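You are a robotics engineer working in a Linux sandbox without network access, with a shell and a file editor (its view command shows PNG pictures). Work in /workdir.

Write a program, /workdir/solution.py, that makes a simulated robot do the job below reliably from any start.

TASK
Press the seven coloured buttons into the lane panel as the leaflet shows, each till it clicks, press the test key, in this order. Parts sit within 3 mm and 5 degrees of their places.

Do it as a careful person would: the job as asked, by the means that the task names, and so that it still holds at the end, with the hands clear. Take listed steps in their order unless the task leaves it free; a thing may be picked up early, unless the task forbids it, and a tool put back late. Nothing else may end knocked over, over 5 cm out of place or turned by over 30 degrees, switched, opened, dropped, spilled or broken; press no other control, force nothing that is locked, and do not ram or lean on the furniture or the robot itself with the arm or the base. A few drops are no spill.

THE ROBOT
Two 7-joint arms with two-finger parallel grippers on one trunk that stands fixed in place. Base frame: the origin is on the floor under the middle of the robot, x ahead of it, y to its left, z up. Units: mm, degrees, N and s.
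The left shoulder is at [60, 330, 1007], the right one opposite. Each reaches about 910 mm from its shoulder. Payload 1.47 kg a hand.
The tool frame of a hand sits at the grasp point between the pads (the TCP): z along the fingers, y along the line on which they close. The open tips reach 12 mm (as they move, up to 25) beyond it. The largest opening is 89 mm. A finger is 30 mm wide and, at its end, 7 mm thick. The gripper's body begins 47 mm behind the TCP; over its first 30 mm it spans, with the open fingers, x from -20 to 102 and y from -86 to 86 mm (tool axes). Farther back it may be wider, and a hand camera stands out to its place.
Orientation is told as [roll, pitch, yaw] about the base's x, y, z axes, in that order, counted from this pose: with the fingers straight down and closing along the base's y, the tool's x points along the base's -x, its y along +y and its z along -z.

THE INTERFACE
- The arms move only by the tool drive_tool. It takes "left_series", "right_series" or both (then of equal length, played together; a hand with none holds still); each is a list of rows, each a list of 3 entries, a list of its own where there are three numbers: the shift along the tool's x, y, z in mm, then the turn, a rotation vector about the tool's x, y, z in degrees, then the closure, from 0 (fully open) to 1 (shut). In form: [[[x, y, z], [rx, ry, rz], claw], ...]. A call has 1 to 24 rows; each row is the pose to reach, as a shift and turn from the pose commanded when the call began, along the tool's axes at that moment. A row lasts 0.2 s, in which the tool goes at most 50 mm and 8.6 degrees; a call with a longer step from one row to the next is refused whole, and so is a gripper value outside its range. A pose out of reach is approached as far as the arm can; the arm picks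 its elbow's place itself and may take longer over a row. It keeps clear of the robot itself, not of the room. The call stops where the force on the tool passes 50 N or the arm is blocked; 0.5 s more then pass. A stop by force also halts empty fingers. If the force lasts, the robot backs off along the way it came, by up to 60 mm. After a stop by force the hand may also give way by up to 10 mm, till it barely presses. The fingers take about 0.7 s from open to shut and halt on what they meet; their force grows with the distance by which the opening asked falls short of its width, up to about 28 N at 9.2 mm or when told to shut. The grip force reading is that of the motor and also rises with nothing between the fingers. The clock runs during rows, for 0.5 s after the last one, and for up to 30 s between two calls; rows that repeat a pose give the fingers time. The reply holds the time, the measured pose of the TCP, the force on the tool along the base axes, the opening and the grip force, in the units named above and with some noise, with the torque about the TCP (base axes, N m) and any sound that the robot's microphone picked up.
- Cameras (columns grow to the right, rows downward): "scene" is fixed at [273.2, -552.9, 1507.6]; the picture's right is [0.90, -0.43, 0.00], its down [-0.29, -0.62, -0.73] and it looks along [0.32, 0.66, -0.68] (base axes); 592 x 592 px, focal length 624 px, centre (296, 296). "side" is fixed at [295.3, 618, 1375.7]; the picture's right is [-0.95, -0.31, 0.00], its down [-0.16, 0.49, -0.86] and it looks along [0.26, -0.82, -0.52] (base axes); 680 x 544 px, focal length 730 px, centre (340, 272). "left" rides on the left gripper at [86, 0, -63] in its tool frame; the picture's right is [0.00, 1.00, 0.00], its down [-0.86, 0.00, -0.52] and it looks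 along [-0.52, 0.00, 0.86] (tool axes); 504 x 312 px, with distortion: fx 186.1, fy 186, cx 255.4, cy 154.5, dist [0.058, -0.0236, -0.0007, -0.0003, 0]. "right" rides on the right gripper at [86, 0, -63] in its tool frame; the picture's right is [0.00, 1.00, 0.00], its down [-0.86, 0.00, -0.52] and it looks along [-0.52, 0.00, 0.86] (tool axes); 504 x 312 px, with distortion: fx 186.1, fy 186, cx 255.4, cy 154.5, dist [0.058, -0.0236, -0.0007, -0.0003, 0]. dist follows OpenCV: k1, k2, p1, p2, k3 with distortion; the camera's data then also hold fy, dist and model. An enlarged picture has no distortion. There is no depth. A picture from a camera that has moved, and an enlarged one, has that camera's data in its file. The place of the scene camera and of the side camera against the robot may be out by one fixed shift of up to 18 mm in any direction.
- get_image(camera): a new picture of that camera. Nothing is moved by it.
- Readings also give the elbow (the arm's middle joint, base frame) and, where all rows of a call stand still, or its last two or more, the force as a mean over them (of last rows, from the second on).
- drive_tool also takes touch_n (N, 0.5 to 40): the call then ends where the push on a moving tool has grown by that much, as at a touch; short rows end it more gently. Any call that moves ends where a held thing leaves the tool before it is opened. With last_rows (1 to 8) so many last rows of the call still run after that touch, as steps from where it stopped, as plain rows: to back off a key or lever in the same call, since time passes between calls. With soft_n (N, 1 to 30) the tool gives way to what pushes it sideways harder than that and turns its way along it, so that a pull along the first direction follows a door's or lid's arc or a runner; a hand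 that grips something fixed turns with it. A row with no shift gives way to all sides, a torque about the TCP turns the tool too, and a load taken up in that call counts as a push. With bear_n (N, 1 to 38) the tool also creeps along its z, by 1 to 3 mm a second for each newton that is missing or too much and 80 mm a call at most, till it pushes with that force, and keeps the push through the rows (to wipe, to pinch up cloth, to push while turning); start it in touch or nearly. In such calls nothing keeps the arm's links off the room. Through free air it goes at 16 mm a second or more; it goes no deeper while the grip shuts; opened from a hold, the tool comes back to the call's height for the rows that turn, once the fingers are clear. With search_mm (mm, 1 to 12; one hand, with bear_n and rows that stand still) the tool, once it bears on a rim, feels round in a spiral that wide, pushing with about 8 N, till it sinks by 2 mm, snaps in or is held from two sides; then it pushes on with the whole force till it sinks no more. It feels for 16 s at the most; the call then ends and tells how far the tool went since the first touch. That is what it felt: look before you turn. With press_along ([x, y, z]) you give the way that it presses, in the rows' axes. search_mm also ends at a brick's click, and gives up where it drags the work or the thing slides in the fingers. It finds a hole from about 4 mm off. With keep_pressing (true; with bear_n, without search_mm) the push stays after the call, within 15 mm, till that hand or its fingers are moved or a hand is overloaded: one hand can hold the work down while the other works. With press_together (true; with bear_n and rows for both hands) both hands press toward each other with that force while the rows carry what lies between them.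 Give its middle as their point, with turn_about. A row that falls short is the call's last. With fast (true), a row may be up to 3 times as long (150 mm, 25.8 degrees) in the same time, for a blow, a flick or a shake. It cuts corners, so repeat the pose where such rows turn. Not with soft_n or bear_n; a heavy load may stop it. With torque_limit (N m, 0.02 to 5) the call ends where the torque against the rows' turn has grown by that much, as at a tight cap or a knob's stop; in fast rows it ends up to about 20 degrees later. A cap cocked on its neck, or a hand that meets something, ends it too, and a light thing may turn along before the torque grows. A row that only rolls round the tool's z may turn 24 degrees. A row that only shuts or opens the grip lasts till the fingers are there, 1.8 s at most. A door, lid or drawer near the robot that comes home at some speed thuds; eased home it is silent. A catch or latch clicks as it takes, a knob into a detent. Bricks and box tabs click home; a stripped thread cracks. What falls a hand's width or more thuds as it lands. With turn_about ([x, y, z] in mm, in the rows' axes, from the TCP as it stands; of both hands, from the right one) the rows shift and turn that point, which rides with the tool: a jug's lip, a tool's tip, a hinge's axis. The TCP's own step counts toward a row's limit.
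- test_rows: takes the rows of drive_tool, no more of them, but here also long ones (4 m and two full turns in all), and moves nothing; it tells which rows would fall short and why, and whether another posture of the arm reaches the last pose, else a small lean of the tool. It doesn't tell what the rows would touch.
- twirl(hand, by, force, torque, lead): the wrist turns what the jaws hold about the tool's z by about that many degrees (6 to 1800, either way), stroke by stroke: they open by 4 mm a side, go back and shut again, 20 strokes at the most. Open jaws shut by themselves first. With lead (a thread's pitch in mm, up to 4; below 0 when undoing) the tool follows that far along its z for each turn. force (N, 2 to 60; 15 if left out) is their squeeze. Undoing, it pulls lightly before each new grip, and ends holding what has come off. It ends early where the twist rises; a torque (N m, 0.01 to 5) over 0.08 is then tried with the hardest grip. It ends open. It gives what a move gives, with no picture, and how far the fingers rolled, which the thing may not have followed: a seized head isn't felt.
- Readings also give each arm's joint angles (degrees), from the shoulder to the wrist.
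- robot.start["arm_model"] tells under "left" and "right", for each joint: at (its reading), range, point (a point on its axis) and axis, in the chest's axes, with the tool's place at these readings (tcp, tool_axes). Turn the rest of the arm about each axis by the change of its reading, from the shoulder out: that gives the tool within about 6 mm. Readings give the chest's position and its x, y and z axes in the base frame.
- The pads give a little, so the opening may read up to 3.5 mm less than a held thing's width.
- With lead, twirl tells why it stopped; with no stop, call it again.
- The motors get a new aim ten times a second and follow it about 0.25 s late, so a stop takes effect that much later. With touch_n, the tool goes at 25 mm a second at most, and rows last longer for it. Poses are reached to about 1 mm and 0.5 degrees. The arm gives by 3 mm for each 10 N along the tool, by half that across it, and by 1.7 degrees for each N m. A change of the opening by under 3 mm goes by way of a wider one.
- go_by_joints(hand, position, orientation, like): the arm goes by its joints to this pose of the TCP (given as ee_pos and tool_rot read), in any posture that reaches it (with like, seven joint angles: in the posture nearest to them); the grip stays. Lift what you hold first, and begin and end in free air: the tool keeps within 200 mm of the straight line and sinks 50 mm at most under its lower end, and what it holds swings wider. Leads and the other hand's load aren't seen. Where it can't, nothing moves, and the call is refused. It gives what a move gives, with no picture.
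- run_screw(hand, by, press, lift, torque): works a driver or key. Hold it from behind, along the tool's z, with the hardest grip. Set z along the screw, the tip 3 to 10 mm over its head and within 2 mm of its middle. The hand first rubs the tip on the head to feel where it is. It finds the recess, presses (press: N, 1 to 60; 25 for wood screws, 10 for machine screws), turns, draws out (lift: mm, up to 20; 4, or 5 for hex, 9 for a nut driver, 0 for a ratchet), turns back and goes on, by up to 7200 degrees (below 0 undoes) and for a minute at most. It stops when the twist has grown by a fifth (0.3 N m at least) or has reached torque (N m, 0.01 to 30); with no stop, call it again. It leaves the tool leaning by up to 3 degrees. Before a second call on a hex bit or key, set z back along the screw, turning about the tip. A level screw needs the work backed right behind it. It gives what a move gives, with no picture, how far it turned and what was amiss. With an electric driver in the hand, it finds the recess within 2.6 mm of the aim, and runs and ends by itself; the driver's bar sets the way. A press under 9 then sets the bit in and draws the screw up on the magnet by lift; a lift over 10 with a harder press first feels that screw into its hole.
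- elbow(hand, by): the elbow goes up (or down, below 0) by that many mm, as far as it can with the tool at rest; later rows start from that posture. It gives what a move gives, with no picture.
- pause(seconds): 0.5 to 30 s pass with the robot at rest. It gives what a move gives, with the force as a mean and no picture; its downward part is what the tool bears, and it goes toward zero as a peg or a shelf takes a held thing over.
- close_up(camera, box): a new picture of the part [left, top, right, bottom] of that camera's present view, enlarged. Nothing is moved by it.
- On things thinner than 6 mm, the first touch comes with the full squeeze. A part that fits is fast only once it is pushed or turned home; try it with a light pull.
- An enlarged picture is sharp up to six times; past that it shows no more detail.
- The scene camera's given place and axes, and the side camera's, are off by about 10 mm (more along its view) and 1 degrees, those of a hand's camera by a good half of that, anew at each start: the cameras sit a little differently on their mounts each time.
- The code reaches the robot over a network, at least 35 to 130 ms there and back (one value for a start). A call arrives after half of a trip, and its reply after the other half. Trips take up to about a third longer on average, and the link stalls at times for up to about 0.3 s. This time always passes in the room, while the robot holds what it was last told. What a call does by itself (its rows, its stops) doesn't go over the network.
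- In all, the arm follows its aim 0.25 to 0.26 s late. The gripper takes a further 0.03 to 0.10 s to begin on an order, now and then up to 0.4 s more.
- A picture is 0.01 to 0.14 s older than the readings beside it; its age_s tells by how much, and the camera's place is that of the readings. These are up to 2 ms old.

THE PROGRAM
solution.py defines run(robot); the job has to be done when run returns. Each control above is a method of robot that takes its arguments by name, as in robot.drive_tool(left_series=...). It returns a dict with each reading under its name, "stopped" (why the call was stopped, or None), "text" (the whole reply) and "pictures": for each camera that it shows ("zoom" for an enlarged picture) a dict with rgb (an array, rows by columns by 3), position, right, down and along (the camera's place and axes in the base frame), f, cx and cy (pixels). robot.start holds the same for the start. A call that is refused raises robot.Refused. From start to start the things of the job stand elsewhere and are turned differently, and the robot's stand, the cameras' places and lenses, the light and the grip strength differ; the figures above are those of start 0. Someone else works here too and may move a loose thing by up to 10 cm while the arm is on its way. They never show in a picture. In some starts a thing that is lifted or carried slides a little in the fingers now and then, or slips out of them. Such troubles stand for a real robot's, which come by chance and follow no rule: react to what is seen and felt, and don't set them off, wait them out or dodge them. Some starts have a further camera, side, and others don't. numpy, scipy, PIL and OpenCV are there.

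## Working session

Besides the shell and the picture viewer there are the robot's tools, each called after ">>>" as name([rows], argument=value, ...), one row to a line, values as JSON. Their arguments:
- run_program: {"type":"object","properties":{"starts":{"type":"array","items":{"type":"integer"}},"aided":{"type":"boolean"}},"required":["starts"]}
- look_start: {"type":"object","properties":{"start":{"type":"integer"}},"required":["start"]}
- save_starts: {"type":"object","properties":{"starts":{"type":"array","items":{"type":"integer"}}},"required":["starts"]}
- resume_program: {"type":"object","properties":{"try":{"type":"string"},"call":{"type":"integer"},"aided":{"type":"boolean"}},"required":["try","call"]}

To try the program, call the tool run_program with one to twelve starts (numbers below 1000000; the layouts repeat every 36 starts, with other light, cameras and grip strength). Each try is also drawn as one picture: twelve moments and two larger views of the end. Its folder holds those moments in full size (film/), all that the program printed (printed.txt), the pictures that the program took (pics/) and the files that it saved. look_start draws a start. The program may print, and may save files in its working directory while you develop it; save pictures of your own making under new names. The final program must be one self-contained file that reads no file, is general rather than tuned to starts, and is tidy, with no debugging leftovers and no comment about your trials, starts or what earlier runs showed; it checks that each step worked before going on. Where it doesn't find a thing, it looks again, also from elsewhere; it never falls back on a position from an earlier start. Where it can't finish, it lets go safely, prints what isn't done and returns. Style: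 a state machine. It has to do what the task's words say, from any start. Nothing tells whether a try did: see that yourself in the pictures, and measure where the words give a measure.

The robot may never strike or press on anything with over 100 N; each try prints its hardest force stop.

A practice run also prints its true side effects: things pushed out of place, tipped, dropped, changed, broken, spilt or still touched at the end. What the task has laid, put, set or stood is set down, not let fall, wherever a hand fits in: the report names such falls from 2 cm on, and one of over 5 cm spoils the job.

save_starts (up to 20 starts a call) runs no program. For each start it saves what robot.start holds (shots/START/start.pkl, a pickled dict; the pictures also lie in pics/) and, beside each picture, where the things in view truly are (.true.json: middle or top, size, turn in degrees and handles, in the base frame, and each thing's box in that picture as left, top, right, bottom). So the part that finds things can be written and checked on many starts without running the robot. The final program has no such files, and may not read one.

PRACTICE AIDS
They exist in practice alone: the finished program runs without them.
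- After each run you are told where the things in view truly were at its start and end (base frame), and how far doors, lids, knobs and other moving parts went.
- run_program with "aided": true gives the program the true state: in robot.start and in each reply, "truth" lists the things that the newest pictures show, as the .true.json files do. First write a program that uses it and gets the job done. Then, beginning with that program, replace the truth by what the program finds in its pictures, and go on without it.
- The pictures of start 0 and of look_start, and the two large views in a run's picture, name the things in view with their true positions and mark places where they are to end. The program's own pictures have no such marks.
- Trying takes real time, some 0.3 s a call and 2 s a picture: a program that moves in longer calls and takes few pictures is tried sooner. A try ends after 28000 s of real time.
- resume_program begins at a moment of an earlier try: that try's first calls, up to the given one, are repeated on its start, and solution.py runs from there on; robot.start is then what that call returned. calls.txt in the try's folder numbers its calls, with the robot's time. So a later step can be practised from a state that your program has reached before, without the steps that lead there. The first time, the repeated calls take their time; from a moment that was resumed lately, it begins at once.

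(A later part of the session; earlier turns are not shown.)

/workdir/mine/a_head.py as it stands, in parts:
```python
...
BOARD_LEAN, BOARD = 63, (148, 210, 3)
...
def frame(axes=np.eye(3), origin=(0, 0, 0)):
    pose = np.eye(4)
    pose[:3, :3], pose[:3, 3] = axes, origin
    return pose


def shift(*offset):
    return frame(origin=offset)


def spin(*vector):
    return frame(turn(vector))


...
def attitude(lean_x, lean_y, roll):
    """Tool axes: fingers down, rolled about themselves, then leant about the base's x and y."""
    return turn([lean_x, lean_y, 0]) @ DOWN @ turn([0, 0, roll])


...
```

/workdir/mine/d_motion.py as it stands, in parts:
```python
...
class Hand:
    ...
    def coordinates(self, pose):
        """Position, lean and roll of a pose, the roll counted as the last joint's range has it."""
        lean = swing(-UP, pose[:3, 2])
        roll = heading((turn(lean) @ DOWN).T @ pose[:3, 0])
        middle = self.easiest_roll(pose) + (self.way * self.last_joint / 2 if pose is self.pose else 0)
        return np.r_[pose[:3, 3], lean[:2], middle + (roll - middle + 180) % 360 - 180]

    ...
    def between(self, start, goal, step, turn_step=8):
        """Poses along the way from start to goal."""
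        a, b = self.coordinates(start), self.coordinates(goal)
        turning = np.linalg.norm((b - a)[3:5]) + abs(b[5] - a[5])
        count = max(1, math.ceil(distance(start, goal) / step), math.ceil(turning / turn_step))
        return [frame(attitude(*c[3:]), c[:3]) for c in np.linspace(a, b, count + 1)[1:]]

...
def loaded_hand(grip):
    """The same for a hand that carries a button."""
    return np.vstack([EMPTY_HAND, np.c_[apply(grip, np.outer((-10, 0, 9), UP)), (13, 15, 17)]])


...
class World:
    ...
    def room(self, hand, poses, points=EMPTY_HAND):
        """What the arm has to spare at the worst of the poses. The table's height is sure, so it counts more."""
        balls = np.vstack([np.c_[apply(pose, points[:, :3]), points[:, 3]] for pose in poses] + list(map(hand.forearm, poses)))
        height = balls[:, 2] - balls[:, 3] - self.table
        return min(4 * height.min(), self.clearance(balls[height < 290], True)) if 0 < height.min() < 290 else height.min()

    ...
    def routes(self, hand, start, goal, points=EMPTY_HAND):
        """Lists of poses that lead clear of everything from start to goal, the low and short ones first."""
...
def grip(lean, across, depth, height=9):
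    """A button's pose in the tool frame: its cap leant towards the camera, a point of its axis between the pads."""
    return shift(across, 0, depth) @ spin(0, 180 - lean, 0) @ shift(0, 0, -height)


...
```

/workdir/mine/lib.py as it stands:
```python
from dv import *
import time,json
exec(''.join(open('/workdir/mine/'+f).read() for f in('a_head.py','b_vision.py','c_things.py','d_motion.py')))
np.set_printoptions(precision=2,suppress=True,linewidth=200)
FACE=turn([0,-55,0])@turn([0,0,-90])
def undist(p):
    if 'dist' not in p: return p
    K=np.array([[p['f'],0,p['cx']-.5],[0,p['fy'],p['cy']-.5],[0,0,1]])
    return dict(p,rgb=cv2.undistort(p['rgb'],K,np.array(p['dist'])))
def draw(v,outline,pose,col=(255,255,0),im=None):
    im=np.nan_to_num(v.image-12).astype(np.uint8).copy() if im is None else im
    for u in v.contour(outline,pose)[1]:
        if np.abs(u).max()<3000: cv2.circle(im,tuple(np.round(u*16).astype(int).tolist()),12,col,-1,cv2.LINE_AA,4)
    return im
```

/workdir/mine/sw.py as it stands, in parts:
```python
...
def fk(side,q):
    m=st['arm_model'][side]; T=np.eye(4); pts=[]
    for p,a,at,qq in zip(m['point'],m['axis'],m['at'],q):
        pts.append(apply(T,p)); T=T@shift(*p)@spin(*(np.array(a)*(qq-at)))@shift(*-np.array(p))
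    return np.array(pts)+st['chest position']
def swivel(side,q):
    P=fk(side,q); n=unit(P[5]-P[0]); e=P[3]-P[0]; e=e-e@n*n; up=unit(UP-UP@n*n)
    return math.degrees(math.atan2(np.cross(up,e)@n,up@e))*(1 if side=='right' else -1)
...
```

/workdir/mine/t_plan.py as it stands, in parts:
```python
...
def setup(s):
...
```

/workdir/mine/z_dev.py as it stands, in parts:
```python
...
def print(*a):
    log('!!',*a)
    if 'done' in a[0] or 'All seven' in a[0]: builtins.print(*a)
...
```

View /workdir/mine/m.png

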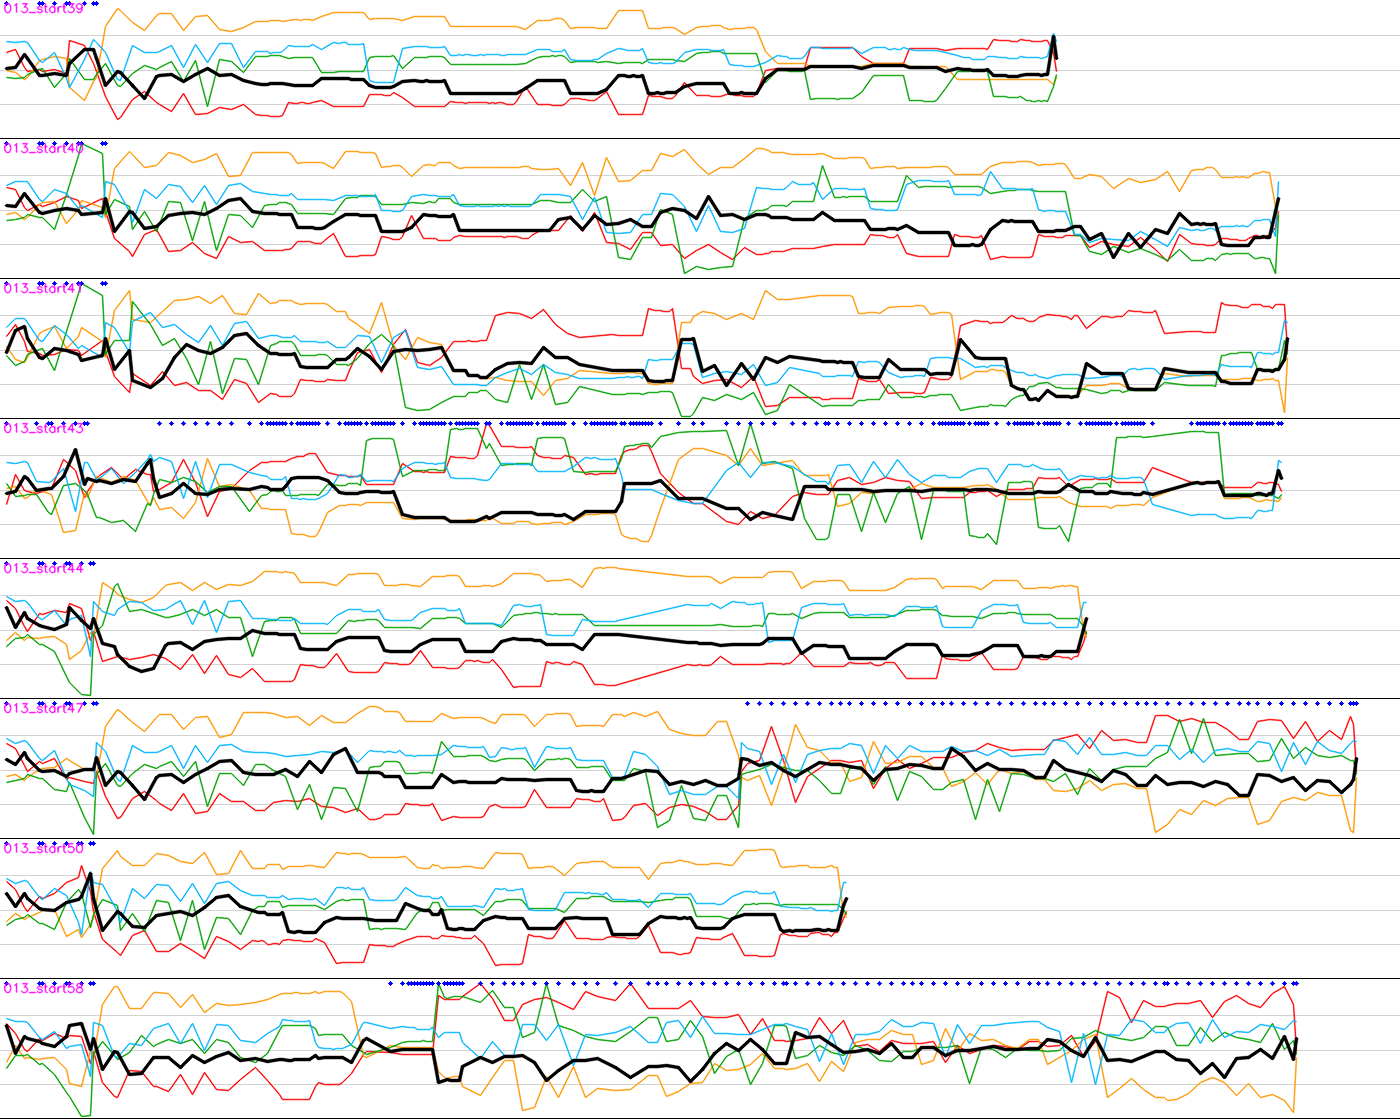

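```bash
cd /workdir/mine && cat > t47.py <<'E'
from t_plan import *
W,hands,B=setup(11); h=hands[1]
W.solids['board']=(W.site@shift(214.9,-51.8,131.9)@spin(0,0,11)@spin(0,-63,0),BOARD,0); W.loose=[b[:3,3] for k,b in B.items() if k not in('red','white')]
a=frame(attitude(0,0,195),[630,-50,821]); put=frame(attitude(0,-55,150),[555.5,230.7,874.6]); g=shift(*40*W.panel[:3,2])@put; pts=loaded_hand(grip(0,0,19.5))
r=next(W.routes(h,a,g,pts)); print([h.coordinates(p) for p in r])
way=[pose for x,y in itertools.pairwise([a,*r]) for pose in h.between(x,y,36)+[y]]
for i,p in enumerate(way[:14]): print(i+1,h.coordinates(p),round(W.room(h,[p],pts),1))
from sw import *
for q in([-97,-44,127,101,26,32,22],[-98,-47,146,84,29,56,-20]): print(fk('right',q).round(),swivel('right',q))
E
python t47.py; grep -n "^16[1-5] " ../runs/013_start47/calls.txt
```

```text
[array([630.  , -50.  , 839.98,   0.  ,   0.  , 195.  ]), array([422.48, -50.  , 839.98,   0.  ,   0.  , 195.  ]), array([422.48, 230.7 , 897.54,   0.  , -55.  , 150.  ]), array([522.73, 230.7 , 897.54,   0.  , -55.  , 150.  ])]
1 [630.   -50.   839.98   0.     0.   195.  ] 37.6
2 [630.   -50.   839.98   0.     0.   195.  ] 37.6
3 [595.41 -50.   839.98   0.     0.   195.  ] 24.5
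4 [560.83 -50.   839.98   0.     0.   195.  ] 24.5
5 [526.24 -50.   839.98   0.     0.   195.  ] 24.5
6 [491.66 -50.   839.98   0.     0.   195.  ] 24.5
7 [457.07 -50.   839.98   0.     0.   195.  ] 24.5
8 [422.48 -50.   839.98   0.     0.   195.  ] 24.5
9 [422.48 -50.   839.98   0.     0.   195.  ] 24.5
10 [422.48 -28.41 844.41   0.    -4.23 191.54] 29.0
11 [422.48  -6.82 848.84   0.    -8.46 188.08] 35.1
12 [422.48  14.78 853.26   0.   -12.69 184.62] 48.2
13 [422.48  36.37 857.69   0.   -16.92 181.15] 65.7
14 [422.48  57.96 862.12   0.   -21.15 177.69] 60.9
[[  60. -330. 1007.]
 [  60. -330. 1007.]
 [  85. -128. 1218.]
 [ 129. -110. 1196.]
 [ 427.   14. 1057.]
 [ 427.   14. 1057.]
 [ 532.   43. 1000.]] -33.896816163211945
[[  60. -330. 1007.]
 [  60. -330. 1007.]
 [  90. -118. 1207.]
 [ 123.  -92. 1175.]
 [ 345.  150. 1050.]
 [ 345.  150. 1050.]
 [ 404.  202.  956.]] -24.230650555567415
161:161 243.9 s drive_tool
162:162 244.2 s test_rows
163:163 246.8 s drive_tool
164:164 248.4 s pause
165:165 250.0 s drive_tool
```

View /workdir/runs/013_start47/film.png

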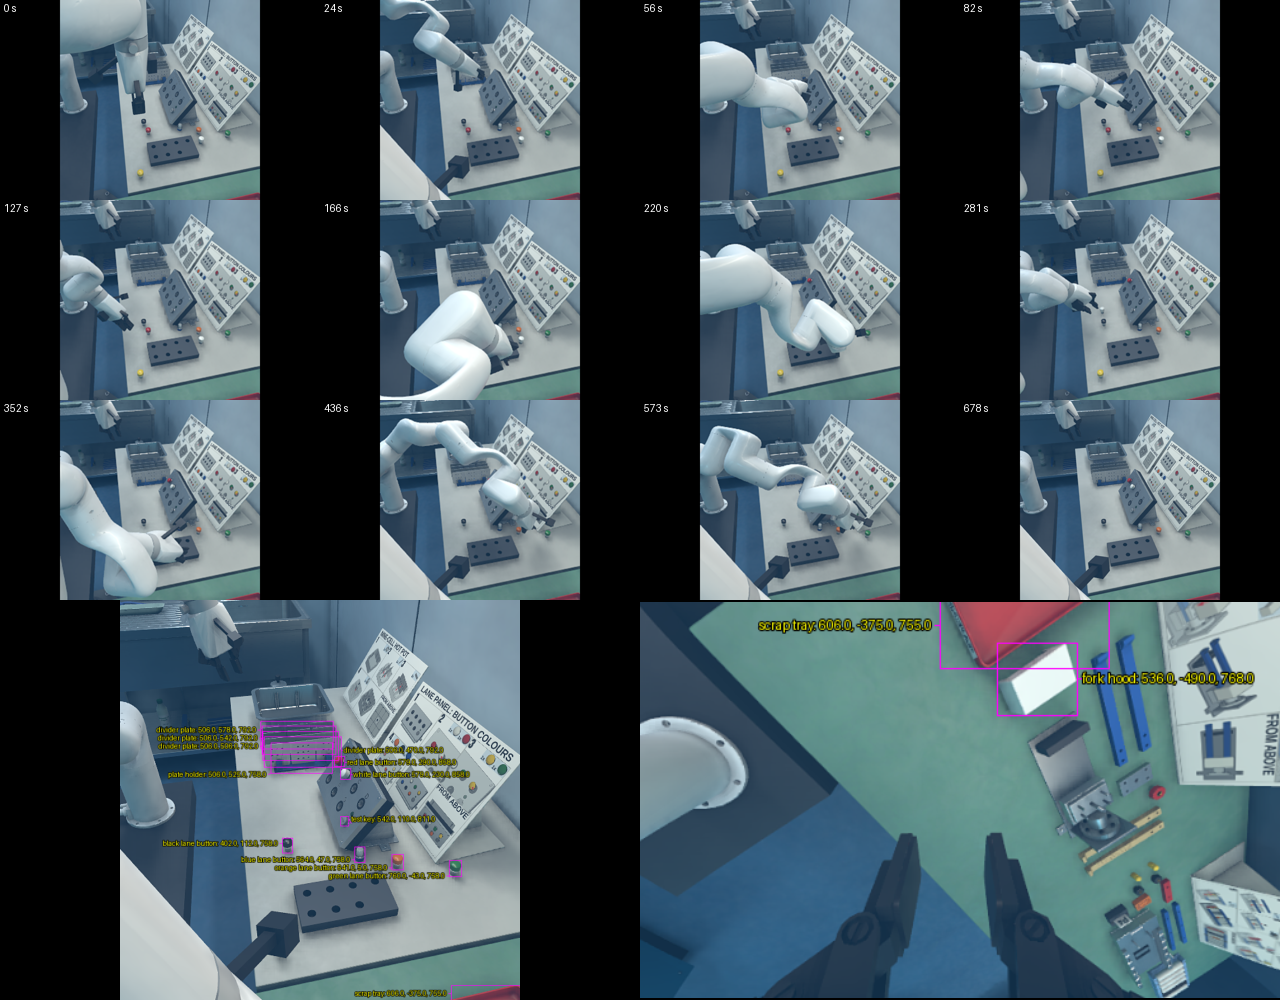

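```bash
cd /workdir/mine; ls; cat build.sh; wc -l a_head.py b_vision.py c_things.py d_motion.py e_job.py z_dev.py; cat a_head.py
```

```text
a_head.py
b_vision.py
build.sh
c_things.py
d_motion.py
dv.py
e_job.py
jl.py
lg.sh
lib.py
m.png
m2.png
mont.py
mounts.pkl
old
p1.txt
p2.txt
scene_0.png
scene_1.png
scene_2.png
scene_3.png
sm.py
sw.py
t47.py
t_fp.py
t_held.py
t_plan.py
t_rec.py
v1.py
v2.py
z_dev.py
cd /workdir/mine
cat a_head.py b_vision.py c_things.py d_motion.py e_job.py > ../solution.py
[ "$1" = final ] || cat z_dev.py >> ../solution.py
python -m py_compile ../solution.py && wc -l ../solution.py
  141 a_head.py
  127 b_vision.py
  250 c_things.py
  318 d_motion.py
  395 e_job.py
   91 z_dev.py
 1322 total
"""Press the seven coloured buttons into the lane panel, then press its test key.

Frames (mm, degrees): the panel's has its origin amid the holes, x to the right, y up the face and z out of it;
a button's has its origin under the chrome ring and z towards the cap; the site's lies on the table below the
panel's origin, with x away from the robot.
"""
import contextlib
import functools
import itertools
import math
from typing import NamedTuple

import cv2
import numpy as np
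from scipy.ndimage import gaussian_filter1d
from scipy.optimize import least_squares, minimize
from scipy.spatial.transform import Rotation

# The leaflet's colours for holes A to G, each with its red, green and blue relative to the table's.
TINTS = {"red": (.97, .46, .55), "white": (1.25, 1.25, 1.25), "green": (.43, .72, .6), "yellow": (1.18, 1.03, .56),
         "blue": (.41, .61, .95), "black": (.39, .46, .55), "orange": (1.16, .71, .56)}
COLOURS = list(TINTS)
SHADE = np.array([.64, .58, .5])

HOLES = np.array([(x, y, 0.0) for y in (30, -30) for x in (-90, -30, 30, 90)][:7])
RING = 14.3
KEY = np.array([90.0, -30.0, 9.0])
LAMP = np.array([90.0, -4.0, 1.0])
PANEL_LEAN, PANEL_HEIGHT = 55, 93.3
BOARD_LEAN, BOARD = 63, (148, 210, 3)
HOLDER = (100, 52, 12)
POCKETS = np.array([(x, y, 0.0) for x in (-75, -25, 25, 75) for y in (-26, 26)])
PROFILE = np.array([(0, -18), (6.5, -18), (8, -16), (8, -.01), (12, 0), (12, 3), (11.6, 3.01), (11.6, 14.5),
                    (8.5, 16.3), (4.4, 17.5), (0, 18)])

TIP = 25.0
FULL_GAP, WORK_GAP = 89.0, 34.0
HOVER, LIFT = 40, 35
GIVE = .25
SURE = .55
PATIENCE = 16
STATIONS = ((-110, 100, 0), (-90, -30, 0), (130, -130, 35), (-20, -160, 0), (130, -270, 35), (-20, -290, 0), (-20, -400, 0))
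POSTURE = [0, -20, -25, 110, -10, 105, -90]
UP = np.array([0.0, 0.0, 1.0])
DOWN = np.diag([-1.0, 1.0, -1.0])


class Setback(Exception):
    """A step did not go as it should."""


# ---------------------------------------------------------------- geometry

def unit(vector):
    return np.asarray(vector, float) / np.linalg.norm(vector)


def turn(vector):
    return Rotation.from_rotvec(vector, degrees=True).as_matrix()


def turn_vector(matrix):
    return Rotation.from_matrix(matrix).as_rotvec(degrees=True)


def frame(axes=np.eye(3), origin=(0, 0, 0)):
    pose = np.eye(4)
    pose[:3, :3], pose[:3, 3] = axes, origin
    return pose


def shift(*offset):
    return frame(origin=offset)


def spin(*vector):
    return frame(turn(vector))


def nudge(change):
    return frame(turn(change[3:]), change[:3])


def apply(pose, points):
    return np.asarray(points) @ pose[:3, :3].T + pose[:3, 3]


def within(pose, points):
    """Points told in the frame of a pose."""
    return (np.asarray(points) - pose[:3, 3]) @ pose[:3, :3]


def distance(a, b):
    return np.linalg.norm(a[:3, 3] - b[:3, 3])


def angle(a, b):
    return math.degrees(math.acos(np.clip(unit(a) @ unit(b), -1, 1)))


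def heading(vector):
    return math.degrees(math.atan2(vector[1], vector[0]))


def swing(a, b):
    """The rotation vector of the shortest turn from direction a to direction b."""
    normal = np.cross(a, b)
    return angle(a, b) * (unit(normal) if np.linalg.norm(normal) > 1e-9 else np.array([1.0, 0, 0]))


def aligned(pose, other):
    """A pose taken by the shortest turn onto another's origin and z axis."""
    return frame(turn(swing(pose[:3, 2], other[:3, 2])) @ pose[:3, :3], other[:3, 3])


def attitude(lean_x, lean_y, roll):
    """Tool axes: fingers down, rolled about themselves, then leant about the base's x and y."""
    return turn([lean_x, lean_y, 0]) @ DOWN @ turn([0, 0, roll])


def sightline(pitch, azimuth):
    """A direction so far from straight down, towards an azimuth."""
    return turn([0, 0, azimuth]) @ turn([0, -pitch, 0]) @ -UP


def backed(tool, way=HOVER):
    return tool @ shift(0, 0, -way)


def circle(radius, count=32):
    """Points on a circle round z, and the tangents there."""
    angles = (np.arange(count) + .5) * 2 * math.pi / count
    ring = np.c_[np.cos(angles), np.sin(angles), np.zeros(count)]
    return ring * radius, np.c_[-ring[:, 1], ring[:, 0], ring[:, 2]]


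def resting(tilt, azimuth, place, ground):
    """A button's pose when it rests on the ground with the middle of its cap over a place."""
    axes = turn([0, 0, azimuth]) @ turn([0, tilt, 0])
    height = (PROFILE @ [abs(axes[2, 0]), -axes[2, 2]]).max()
    return frame(axes, [*(place[:2] - 9 * axes[:2, 2]), ground + height])
```

```bash
cd /workdir/mine; cat d_motion.py
```

```text
# ---------------------------------------------------------------- arms

class Hand:
    """One arm with its gripper and camera."""

    def __init__(self, robot, side):
        self.robot, self.side = robot, side
        self.way = 1 if side == "right" else -1
        self.shoulder = np.add(robot.start["chest position"], robot.start["arm_model"][side]["point"][0])
        self.home = frame(attitude(0, -15, self.way * 120), [320, -self.way * 470, 1070])
        self.asked_gap = WORK_GAP
        self.mount, self.panel = np.eye(4), None
        self.read(robot.start)
        self.wide = View(robot.start["pictures"][side])
        self.eye = np.linalg.inv(self.pose) @ self.wide.camera

    def read(self, reply):
        axes = Rotation.from_euler("xyz", reply[self.side + "_tool_rot"], degrees=True).as_matrix()
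        self.pose = frame(axes @ DOWN, reply[self.side + "_ee_pos"])
        self.gap, self.force = reply[self.side + "_finger_gap"], np.array(reply[self.side + "_force"])
        self.last_joint = reply[self.side + "_joint angles"][-1]
        self.stopped = reply["stopped"]
        self.heard = str(reply.get("heard", ""))

    @property
    def holding(self):
        return self.asked_gap == 0 and 11 < self.gap < 28

    def look(self, target=None, half=0):
        """A picture of all that the camera sees, or an enlarged one of `half` mm round a target."""
        size = np.array(self.wide.image.shape[1::-1])
        box = np.r_[0, 0, size]
        if target is not None:
            self.wide.camera = self.pose @ self.eye @ self.mount
            reach = np.minimum(half * self.wide.scale(target) / size[1], .5) * size
            middle = np.clip(self.wide.project(target), reach, size - reach)
            box = np.r_[middle - reach, middle + reach]
        reply = self.robot.close_up(camera=self.side, box=[round(edge) for edge in box])
        return View(reply["pictures"]["zoom"], self.mount)

    def viewpoint(self, target, direction, away, roll):
        """The tool pose from which the camera sees a target along a direction, clear of the fingers."""
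        axes = attitude(*swing(-UP, direction)[:2], self.way * roll) @ turn([0, 12, 0])
        return frame(axes, target - away * unit(direction) - axes @ (self.eye @ self.mount)[:3, 3])

    def flange(self, pose):
        return pose[:3, 3] - 247 * pose[:3, 2] - self.shoulder

    def easiest_roll(self, pose):
        return self.way * 180 - heading(self.flange(pose))

    def coordinates(self, pose):
        """Position, lean and roll of a pose, the roll counted as the last joint's range has it."""
        lean = swing(-UP, pose[:3, 2])
        roll = heading((turn(lean) @ DOWN).T @ pose[:3, 0])
        middle = self.easiest_roll(pose) + (self.way * self.last_joint / 2 if pose is self.pose else 0)
        return np.r_[pose[:3, 3], lean[:2], middle + (roll - middle + 180) % 360 - 180]

    def slack(self, pose):
        """How far the arm is from being stretched at a pose; below 0 it is out of reach."""
        flange = self.flange(pose)
        along = flange @ pose[:3, 2]
        return 635 - math.hypot(along, math.sqrt(flange @ flange - along ** 2) - 76)

    def strain(self, pose):
        """How awkward a pose is for the arm; infinite where it cannot be taken."""
        if pose[2, 2] > -.3 or self.slack(pose) < 0:
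            return np.inf
        twist = abs(self.coordinates(pose)[5] - self.easiest_roll(pose))
        return np.inf if twist > 165 else (twist / 60) ** 2 + max(0, 40 - self.slack(pose)) / 10

    def forearm(self, pose):
        """Balls (centre and radius) that cover the wrist and the lower forearm."""
        flange, axis = self.flange(pose), pose[:3, 2]
        outward = unit(flange * [1, 1, 0]) + UP * .5
        wrist = flange - 76 * unit(outward - outward @ axis * axis)
        span = np.linalg.norm(wrist)
        bend = math.acos(min(1, (span ** 2 + 351 ** 2 - 298 ** 2) / (2 * span * 351)))
        to_elbow = math.sin(bend) * unit(UP * span ** 2 - wrist * wrist[2]) - math.cos(bend) * wrist / span
        return np.c_[self.shoulder + wrist + np.outer((0, 100, 200), to_elbow), (85, 70, 65)]

    def between(self, start, goal, step, turn_step=8):
        """Poses along the way from start to goal."""
        a, b = self.coordinates(start), self.coordinates(goal)
        turning = np.linalg.norm((b - a)[3:5]) + abs(b[5] - a[5])
        count = max(1, math.ceil(distance(start, goal) / step), math.ceil(turning / turn_step))
        return [frame(attitude(*c[3:]), c[:3]) for c in np.linspace(a, b, count + 1)[1:]]

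    def rows(self, poses):
        steps = [np.linalg.inv(self.pose) @ pose for pose in poses]
        closure = 1 - self.asked_gap / FULL_GAP
        return {self.side + "_series": [[s[:3, 3].tolist(), turn_vector(s[:3, :3]).tolist(), closure] for s in steps]}

    def can_go(self, *poses):
        way = [pose for leg in itertools.pairwise([self.pose, *poses]) for pose in self.between(*leg, 1000, 70)]
        try:
            return "fall short" not in self.robot.test_rows(**self.rows(way))["text"]
        except self.robot.Refused:
            return False

    def go_home(self):
        """From a place high up, go home by the joints, which also undoes any twist that the arm has gathered."""
        orientation = Rotation.from_matrix(self.home[:3, :3] @ DOWN).as_euler("xyz", degrees=True)
        self.read(self.robot.go_by_joints(hand=self.side, position=self.home[:3, 3].tolist(), orientation=orientation.tolist(), like=POSTURE))

    def drive(self, poses, **options):
        """Run rows through closely spaced poses; tells whether they ran to their end."""
        heard = ""
        for first in range(0, len(poses), 22):
            part = poses[first:first + 22]
            self.read(self.robot.drive_tool(**self.rows(part + part[-1:] * 2), **options))
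            heard = self.heard = heard + self.heard
            if self.stopped:
                break
        return not self.stopped

    def go(self, *poses, step=36):
        """Move through free air by way of the poses."""
        way = [pose for a, b in itertools.pairwise([self.pose, *poses]) for pose in self.between(a, b, step) + [b]]
        if not self.drive(way[:-1]) or distance(self.pose, poses[-1]) > 12:
            raise Setback(f"the {self.side} hand did not get through ({self.stopped})")

    def settle(self, pose):
        """Move a short way, and correct what is left of the error."""
        for _ in range(3):
            self.go(pose, step=15)
            if distance(self.pose, pose) < .4:
                break

    def feel(self, pose, force, step):
        """Move slowly towards a pose; tells whether something was touched."""
        return not self.drive(self.between(self.pose, pose, step), touch_n=force)

    def ease(self):
        """Give way to what the tool is pushing on."""
        self.drive([shift(*GIVE * self.force) @ self.pose])

    def set_gap(self, gap):
        self.asked_gap = gap
        self.drive([self.pose] * 2)

    def wait(self, seconds):
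        self.read(self.robot.pause(seconds=seconds))


def hand_points(gap):
    """Points on the hand's surface (tool frame), each with the distance that it should keep."""
    half = gap / 2
    parts = [((-37, 37), (-50, 50), (-160, -85), 19, 6), ((-26, 26), (-51, 51), (-85, -45), 15, 5),
             ((-56, -30), (-18, 18), (-120, -76), 15, 5), ((72, 110), (-18, 18), (-102, -58), 15, 5),
             ((35, 72), (-6, 6), (-125, -88), 15, 6), ((-42, 42), (-42, 42), (-280, -160), 30, 8)]
    for side in (1, -1):
        parts += [((-15, 15), (side * half, side * (half + 7)), (-17, TIP), 7.5, 0),
                  ((-8, 8), (side * (half + 7), side * (half + 13)), (-25, 17), 9, 0),
                  ((-14, 14), (side * half, side * (half + 20)), (-45, -17), 10, 1),
                  ((-7, 7), (side * (half + 20), side * (half + 50)), (-70, -32), 15, 2)]
    clouds = []
    for *spans, spacing, margin in parts:
        ticks = [np.linspace(a, b, math.ceil(abs(b - a) / spacing) + 1) for a, b in spans]
        grid = np.array(list(itertools.product(*ticks)))
        skin = grid[((grid == grid.min(0)) | (grid == grid.max(0))).any(1)]
        clouds.append(np.c_[skin, np.full(len(skin), margin)])
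    return np.vstack(clouds)


EMPTY_HAND = hand_points(WORK_GAP)


def loaded_hand(grip):
    """The same for a hand that carries a button."""
    return np.vstack([EMPTY_HAND, np.c_[apply(grip, np.outer((-10, 0, 9), UP)), (13, 15, 17)]])


# ---------------------------------------------------------------- planning

class World:
    """The table and what stands on it, as rounded boxes (pose, half sizes, rounding); generous ones for what is not yet seen."""

    def __init__(self, panel):
        self.panel = panel
        self.table = panel[2, 3] - PANEL_HEIGHT
        self.site = frame(turn([0, 0, heading(-panel[:3, 2])]), [*panel[:2, 3], self.table])
        self.solids = {"face": (panel @ shift(0, 7, -6), (134, 82, 6), 0),
                       "case": (panel @ shift(0, 7, -22), (130, 78, 12), 0),
                       "stand": (self.site @ shift(38, 0, 40), (40, 118, 40), 0),
                       "foot": (self.site @ shift(20, 0, 2), (62, 125, 2), 0),
                       "lugs": (self.site @ shift(35, 0, 3), (12, 148, 3), 0),
                       "key": (panel @ shift(*KEY) @ shift(0, 0, -5), (12, 12, 5), 0),
                       "left": (self.site @ shift(0, 540, 60), (300, 300, 60), 0),
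                       "right": (self.site @ shift(0, -800, 60), (300, 300, 60), 0),
                       "board": (self.board(90, 0), (BOARD[0], 500, BOARD[2]), 0),
                       "holder": (self.site @ shift(0, -130, 30), (300, 370, 30), 0)}
        self.loose = []

    def board(self, away, yaw):
        """The middle of a leaflet board whose foot stands so far behind the panel."""
        return self.site @ shift(away, -80, 0) @ spin(0, 0, yaw) @ spin(0, -BOARD_LEAN, 0) @ shift(BOARD[0], 0, 0)

    def clearance(self, balls, loose=True):
        """The least distance between the balls (centre and radius) and the things on the table."""
        least = np.inf
        buttons = [(shift(*place[:2], self.table + 20), (0, 0, 6), 14) for place in self.loose if loose]
        for pose, half, rounding in [*self.solids.values(), *buttons]:
            out = np.abs(within(pose, balls[:, :3])) - half
            outside = np.maximum(out, 0)
            gaps = np.sqrt(np.einsum("ij,ij->i", outside, outside)) - balls[:, 3]
            least = min(least, gaps.min() - rounding if outside.any(1).all() else -1)
        return least

    def sees(self, eye, place):
        """Whether the view from an eye to a place passes the fixed things."""
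        ray = place + np.outer(np.arange(25, 300, 4), unit(eye - place))
        return self.clearance(np.c_[ray, np.full(len(ray), 3)], loose=False) > 0

    def room(self, hand, poses, points=EMPTY_HAND):
        """What the arm has to spare at the worst of the poses. The table's height is sure, so it counts more."""
        balls = np.vstack([np.c_[apply(pose, points[:, :3]), points[:, 3]] for pose in poses] + list(map(hand.forearm, poses)))
        height = balls[:, 2] - balls[:, 3] - self.table
        return min(4 * height.min(), self.clearance(balls[height < 290], True)) if 0 < height.min() < 290 else height.min()

    def holds(self, hand, grip, button):
        """Tool poses, with their costs, in which a hand can come to and leave a button that is at a pose."""
        button = frame(turn([0, 0, heading(button[:3, 2])]) @ turn([0, angle(button[:3, 2], UP), 0]), button[:3, 3])
        found = []
        for tool in button @ SPINS @ np.linalg.inv(grip):
            if (strain := hand.strain(tool)) < np.inf and hand.slack(backed(tool)) > 0:
                room = self.room(hand, [tool])
                if room > 1.5 and (room := min(room, self.room(hand, [backed(tool, HOVER / 2), backed(tool)]))) > 1.5:
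                    found.append((strain - min(room, 12), tool))
        return sorted(found, key=lambda entry: entry[0])

    def routes(self, hand, start, goal, points=EMPTY_HAND):
        """Lists of poses that lead clear of everything from start to goal, the low and short ones first."""
        def raised(pose, height):
            return shift(0, 0, max(0, self.table + height - pose[2, 3])) @ pose

        def in_front(pose, height):
            x, y, z = within(self.site, pose[:3, 3])
            return frame(pose[:3, :3], apply(self.site, [min(x, -140), y, max(z, height)]))

        needed = min(10, max(self.room(hand, [goal], points), 2) - 1, self.room(hand, [start], points) - 1)
        options = [[]]
        for height in (100, 170, 240, 310):
            a, b, before_a, before_b = raised(start, height), raised(goal, height), in_front(start, height), in_front(goal, height)
            options += [[a], [b], [before_a], [before_b], [a, b], [a, before_b], [before_a, b], [before_a, before_b],
                        [a, before_a, before_b], [before_a, before_b, b]]
        for vias in options:
            legs = (hand.between(*leg, 14, 6) for leg in itertools.pairwise([start, *vias, goal]))
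            if all(min(map(hand.slack, way)) > -5 and all(self.room(hand, way[k:k + 6], points) >= needed for k in range(0, len(way), 6))
                   for way in legs):
                yield [*vias, goal]


def grip(lean, across, depth, height=9):
    """A button's pose in the tool frame: its cap leant towards the camera, a point of its axis between the pads."""
    return shift(across, 0, depth) @ spin(0, 180 - lean, 0) @ shift(0, 0, -height)


# Grips with their costs. Those that seat a button keep the pads above its ring; the last ones hold the stem.
SEATING_GRIPS = [(0, grip(0, 0, 19.5))] + [(cost, grip(side * lean, -side * across, 21))
                                           for cost, lean, across in ((5, 12, 7), (9, 24, 9)) for side in (1, -1)]
TURNING_GRIPS = ([(abs(lean) / 12 + abs(across) / 3, grip(side * lean, across, 19))
                  for lean in (0, 12, 24, 36, 48, 60, 66, 78, 90, 102, 114, 126) for side in (1, -1)[:1 + bool(lean)] for across in (0, 7, -7)]
                 + [(10 + lean / 12, grip(side * (180 - lean), side * min(8, lean / 2), 20, -10))
                    for lean in (0, 12, 24, 36) for side in (1, -1)[:1 + bool(lean)]])
FINGERTIPS = grip(0, 0, TIP, 0)
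SPINS = np.array([spin(0, 0, degrees) for degrees in range(0, 360, 15)])


class Plan(NamedTuple):
    """One carry: the tool's poses when it takes and puts the button, and how many carries are to follow."""
    cost: float
    hand: Hand
    grip: np.ndarray
    take: np.ndarray
    put: np.ndarray
    follow: int


class Planner:
    """Finds carries that bring a button into its hole, if need be by way of laying it down and standing it up."""

    def __init__(self, world, hands, hole):
        self.world, self.hands, self.hole = world, hands, hole
        self.leads_on, self.known_puts = functools.cache(self.leads_on), {}
        grid = [apply(world.site, [x, y, 0]) for x in (-120, -155, -190) for y in range(-150, 151, 50)]
        free = [(world.clearance(np.r_[place + 20 * UP, 0][None]), place) for place in grid]
        free.sort(key=lambda entry: np.linalg.norm(within(world.site, entry[1]) + [140, 0, 0]) / 6 - min(entry[0], 70))
        self.places = [place for room, place in free if room > 35]

    def leads_on(self, place, azimuth, follow):
        button = resting(90 * (follow - 1), azimuth, self.places[place], self.world.table)
        return any(True for _ in self.carries(button, follow - 1))

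    def puts(self, hand, grip, follow):
        """Tool poses, with their costs, that put a button in its hole, stand it up or lay it down."""
        if not follow:
            return self.world.holds(hand, grip, hand.panel @ shift(*self.hole))
        stances = [(0, 0)] if follow == 1 else itertools.product((90, 105, 120), range(0, 360, 45))
        found = []
        for (tilt, azimuth), place in itertools.product(stances, range(len(self.places))[:12 // follow ** 2]):
            holds = self.world.holds(hand, grip, resting(tilt, azimuth, self.places[place], self.world.table))
            if holds and self.leads_on(place, azimuth, follow):
                found += [(cost + place / 2 + tilt / 10, tool) for cost, tool in holds[:4]]
                if len(found) >= 6:
                    break
        return sorted(found, key=lambda entry: entry[0])

    def carries(self, button, follow):
        for hand, (cost, grip) in itertools.product(self.hands, TURNING_GRIPS if follow else SEATING_GRIPS):
            for take_cost, take in self.world.holds(hand, grip, button)[:6]:
                if (key := (hand, id(grip), follow)) not in self.known_puts:
                    self.known_puts[key] = self.puts(hand, grip, follow)
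                for put_cost, put in self.known_puts[key][:6]:
                    rolling = abs(hand.coordinates(take)[5] - hand.coordinates(put)[5])
                    yield Plan(cost + take_cost + put_cost + rolling / 60, hand, grip, take, put, follow)
```

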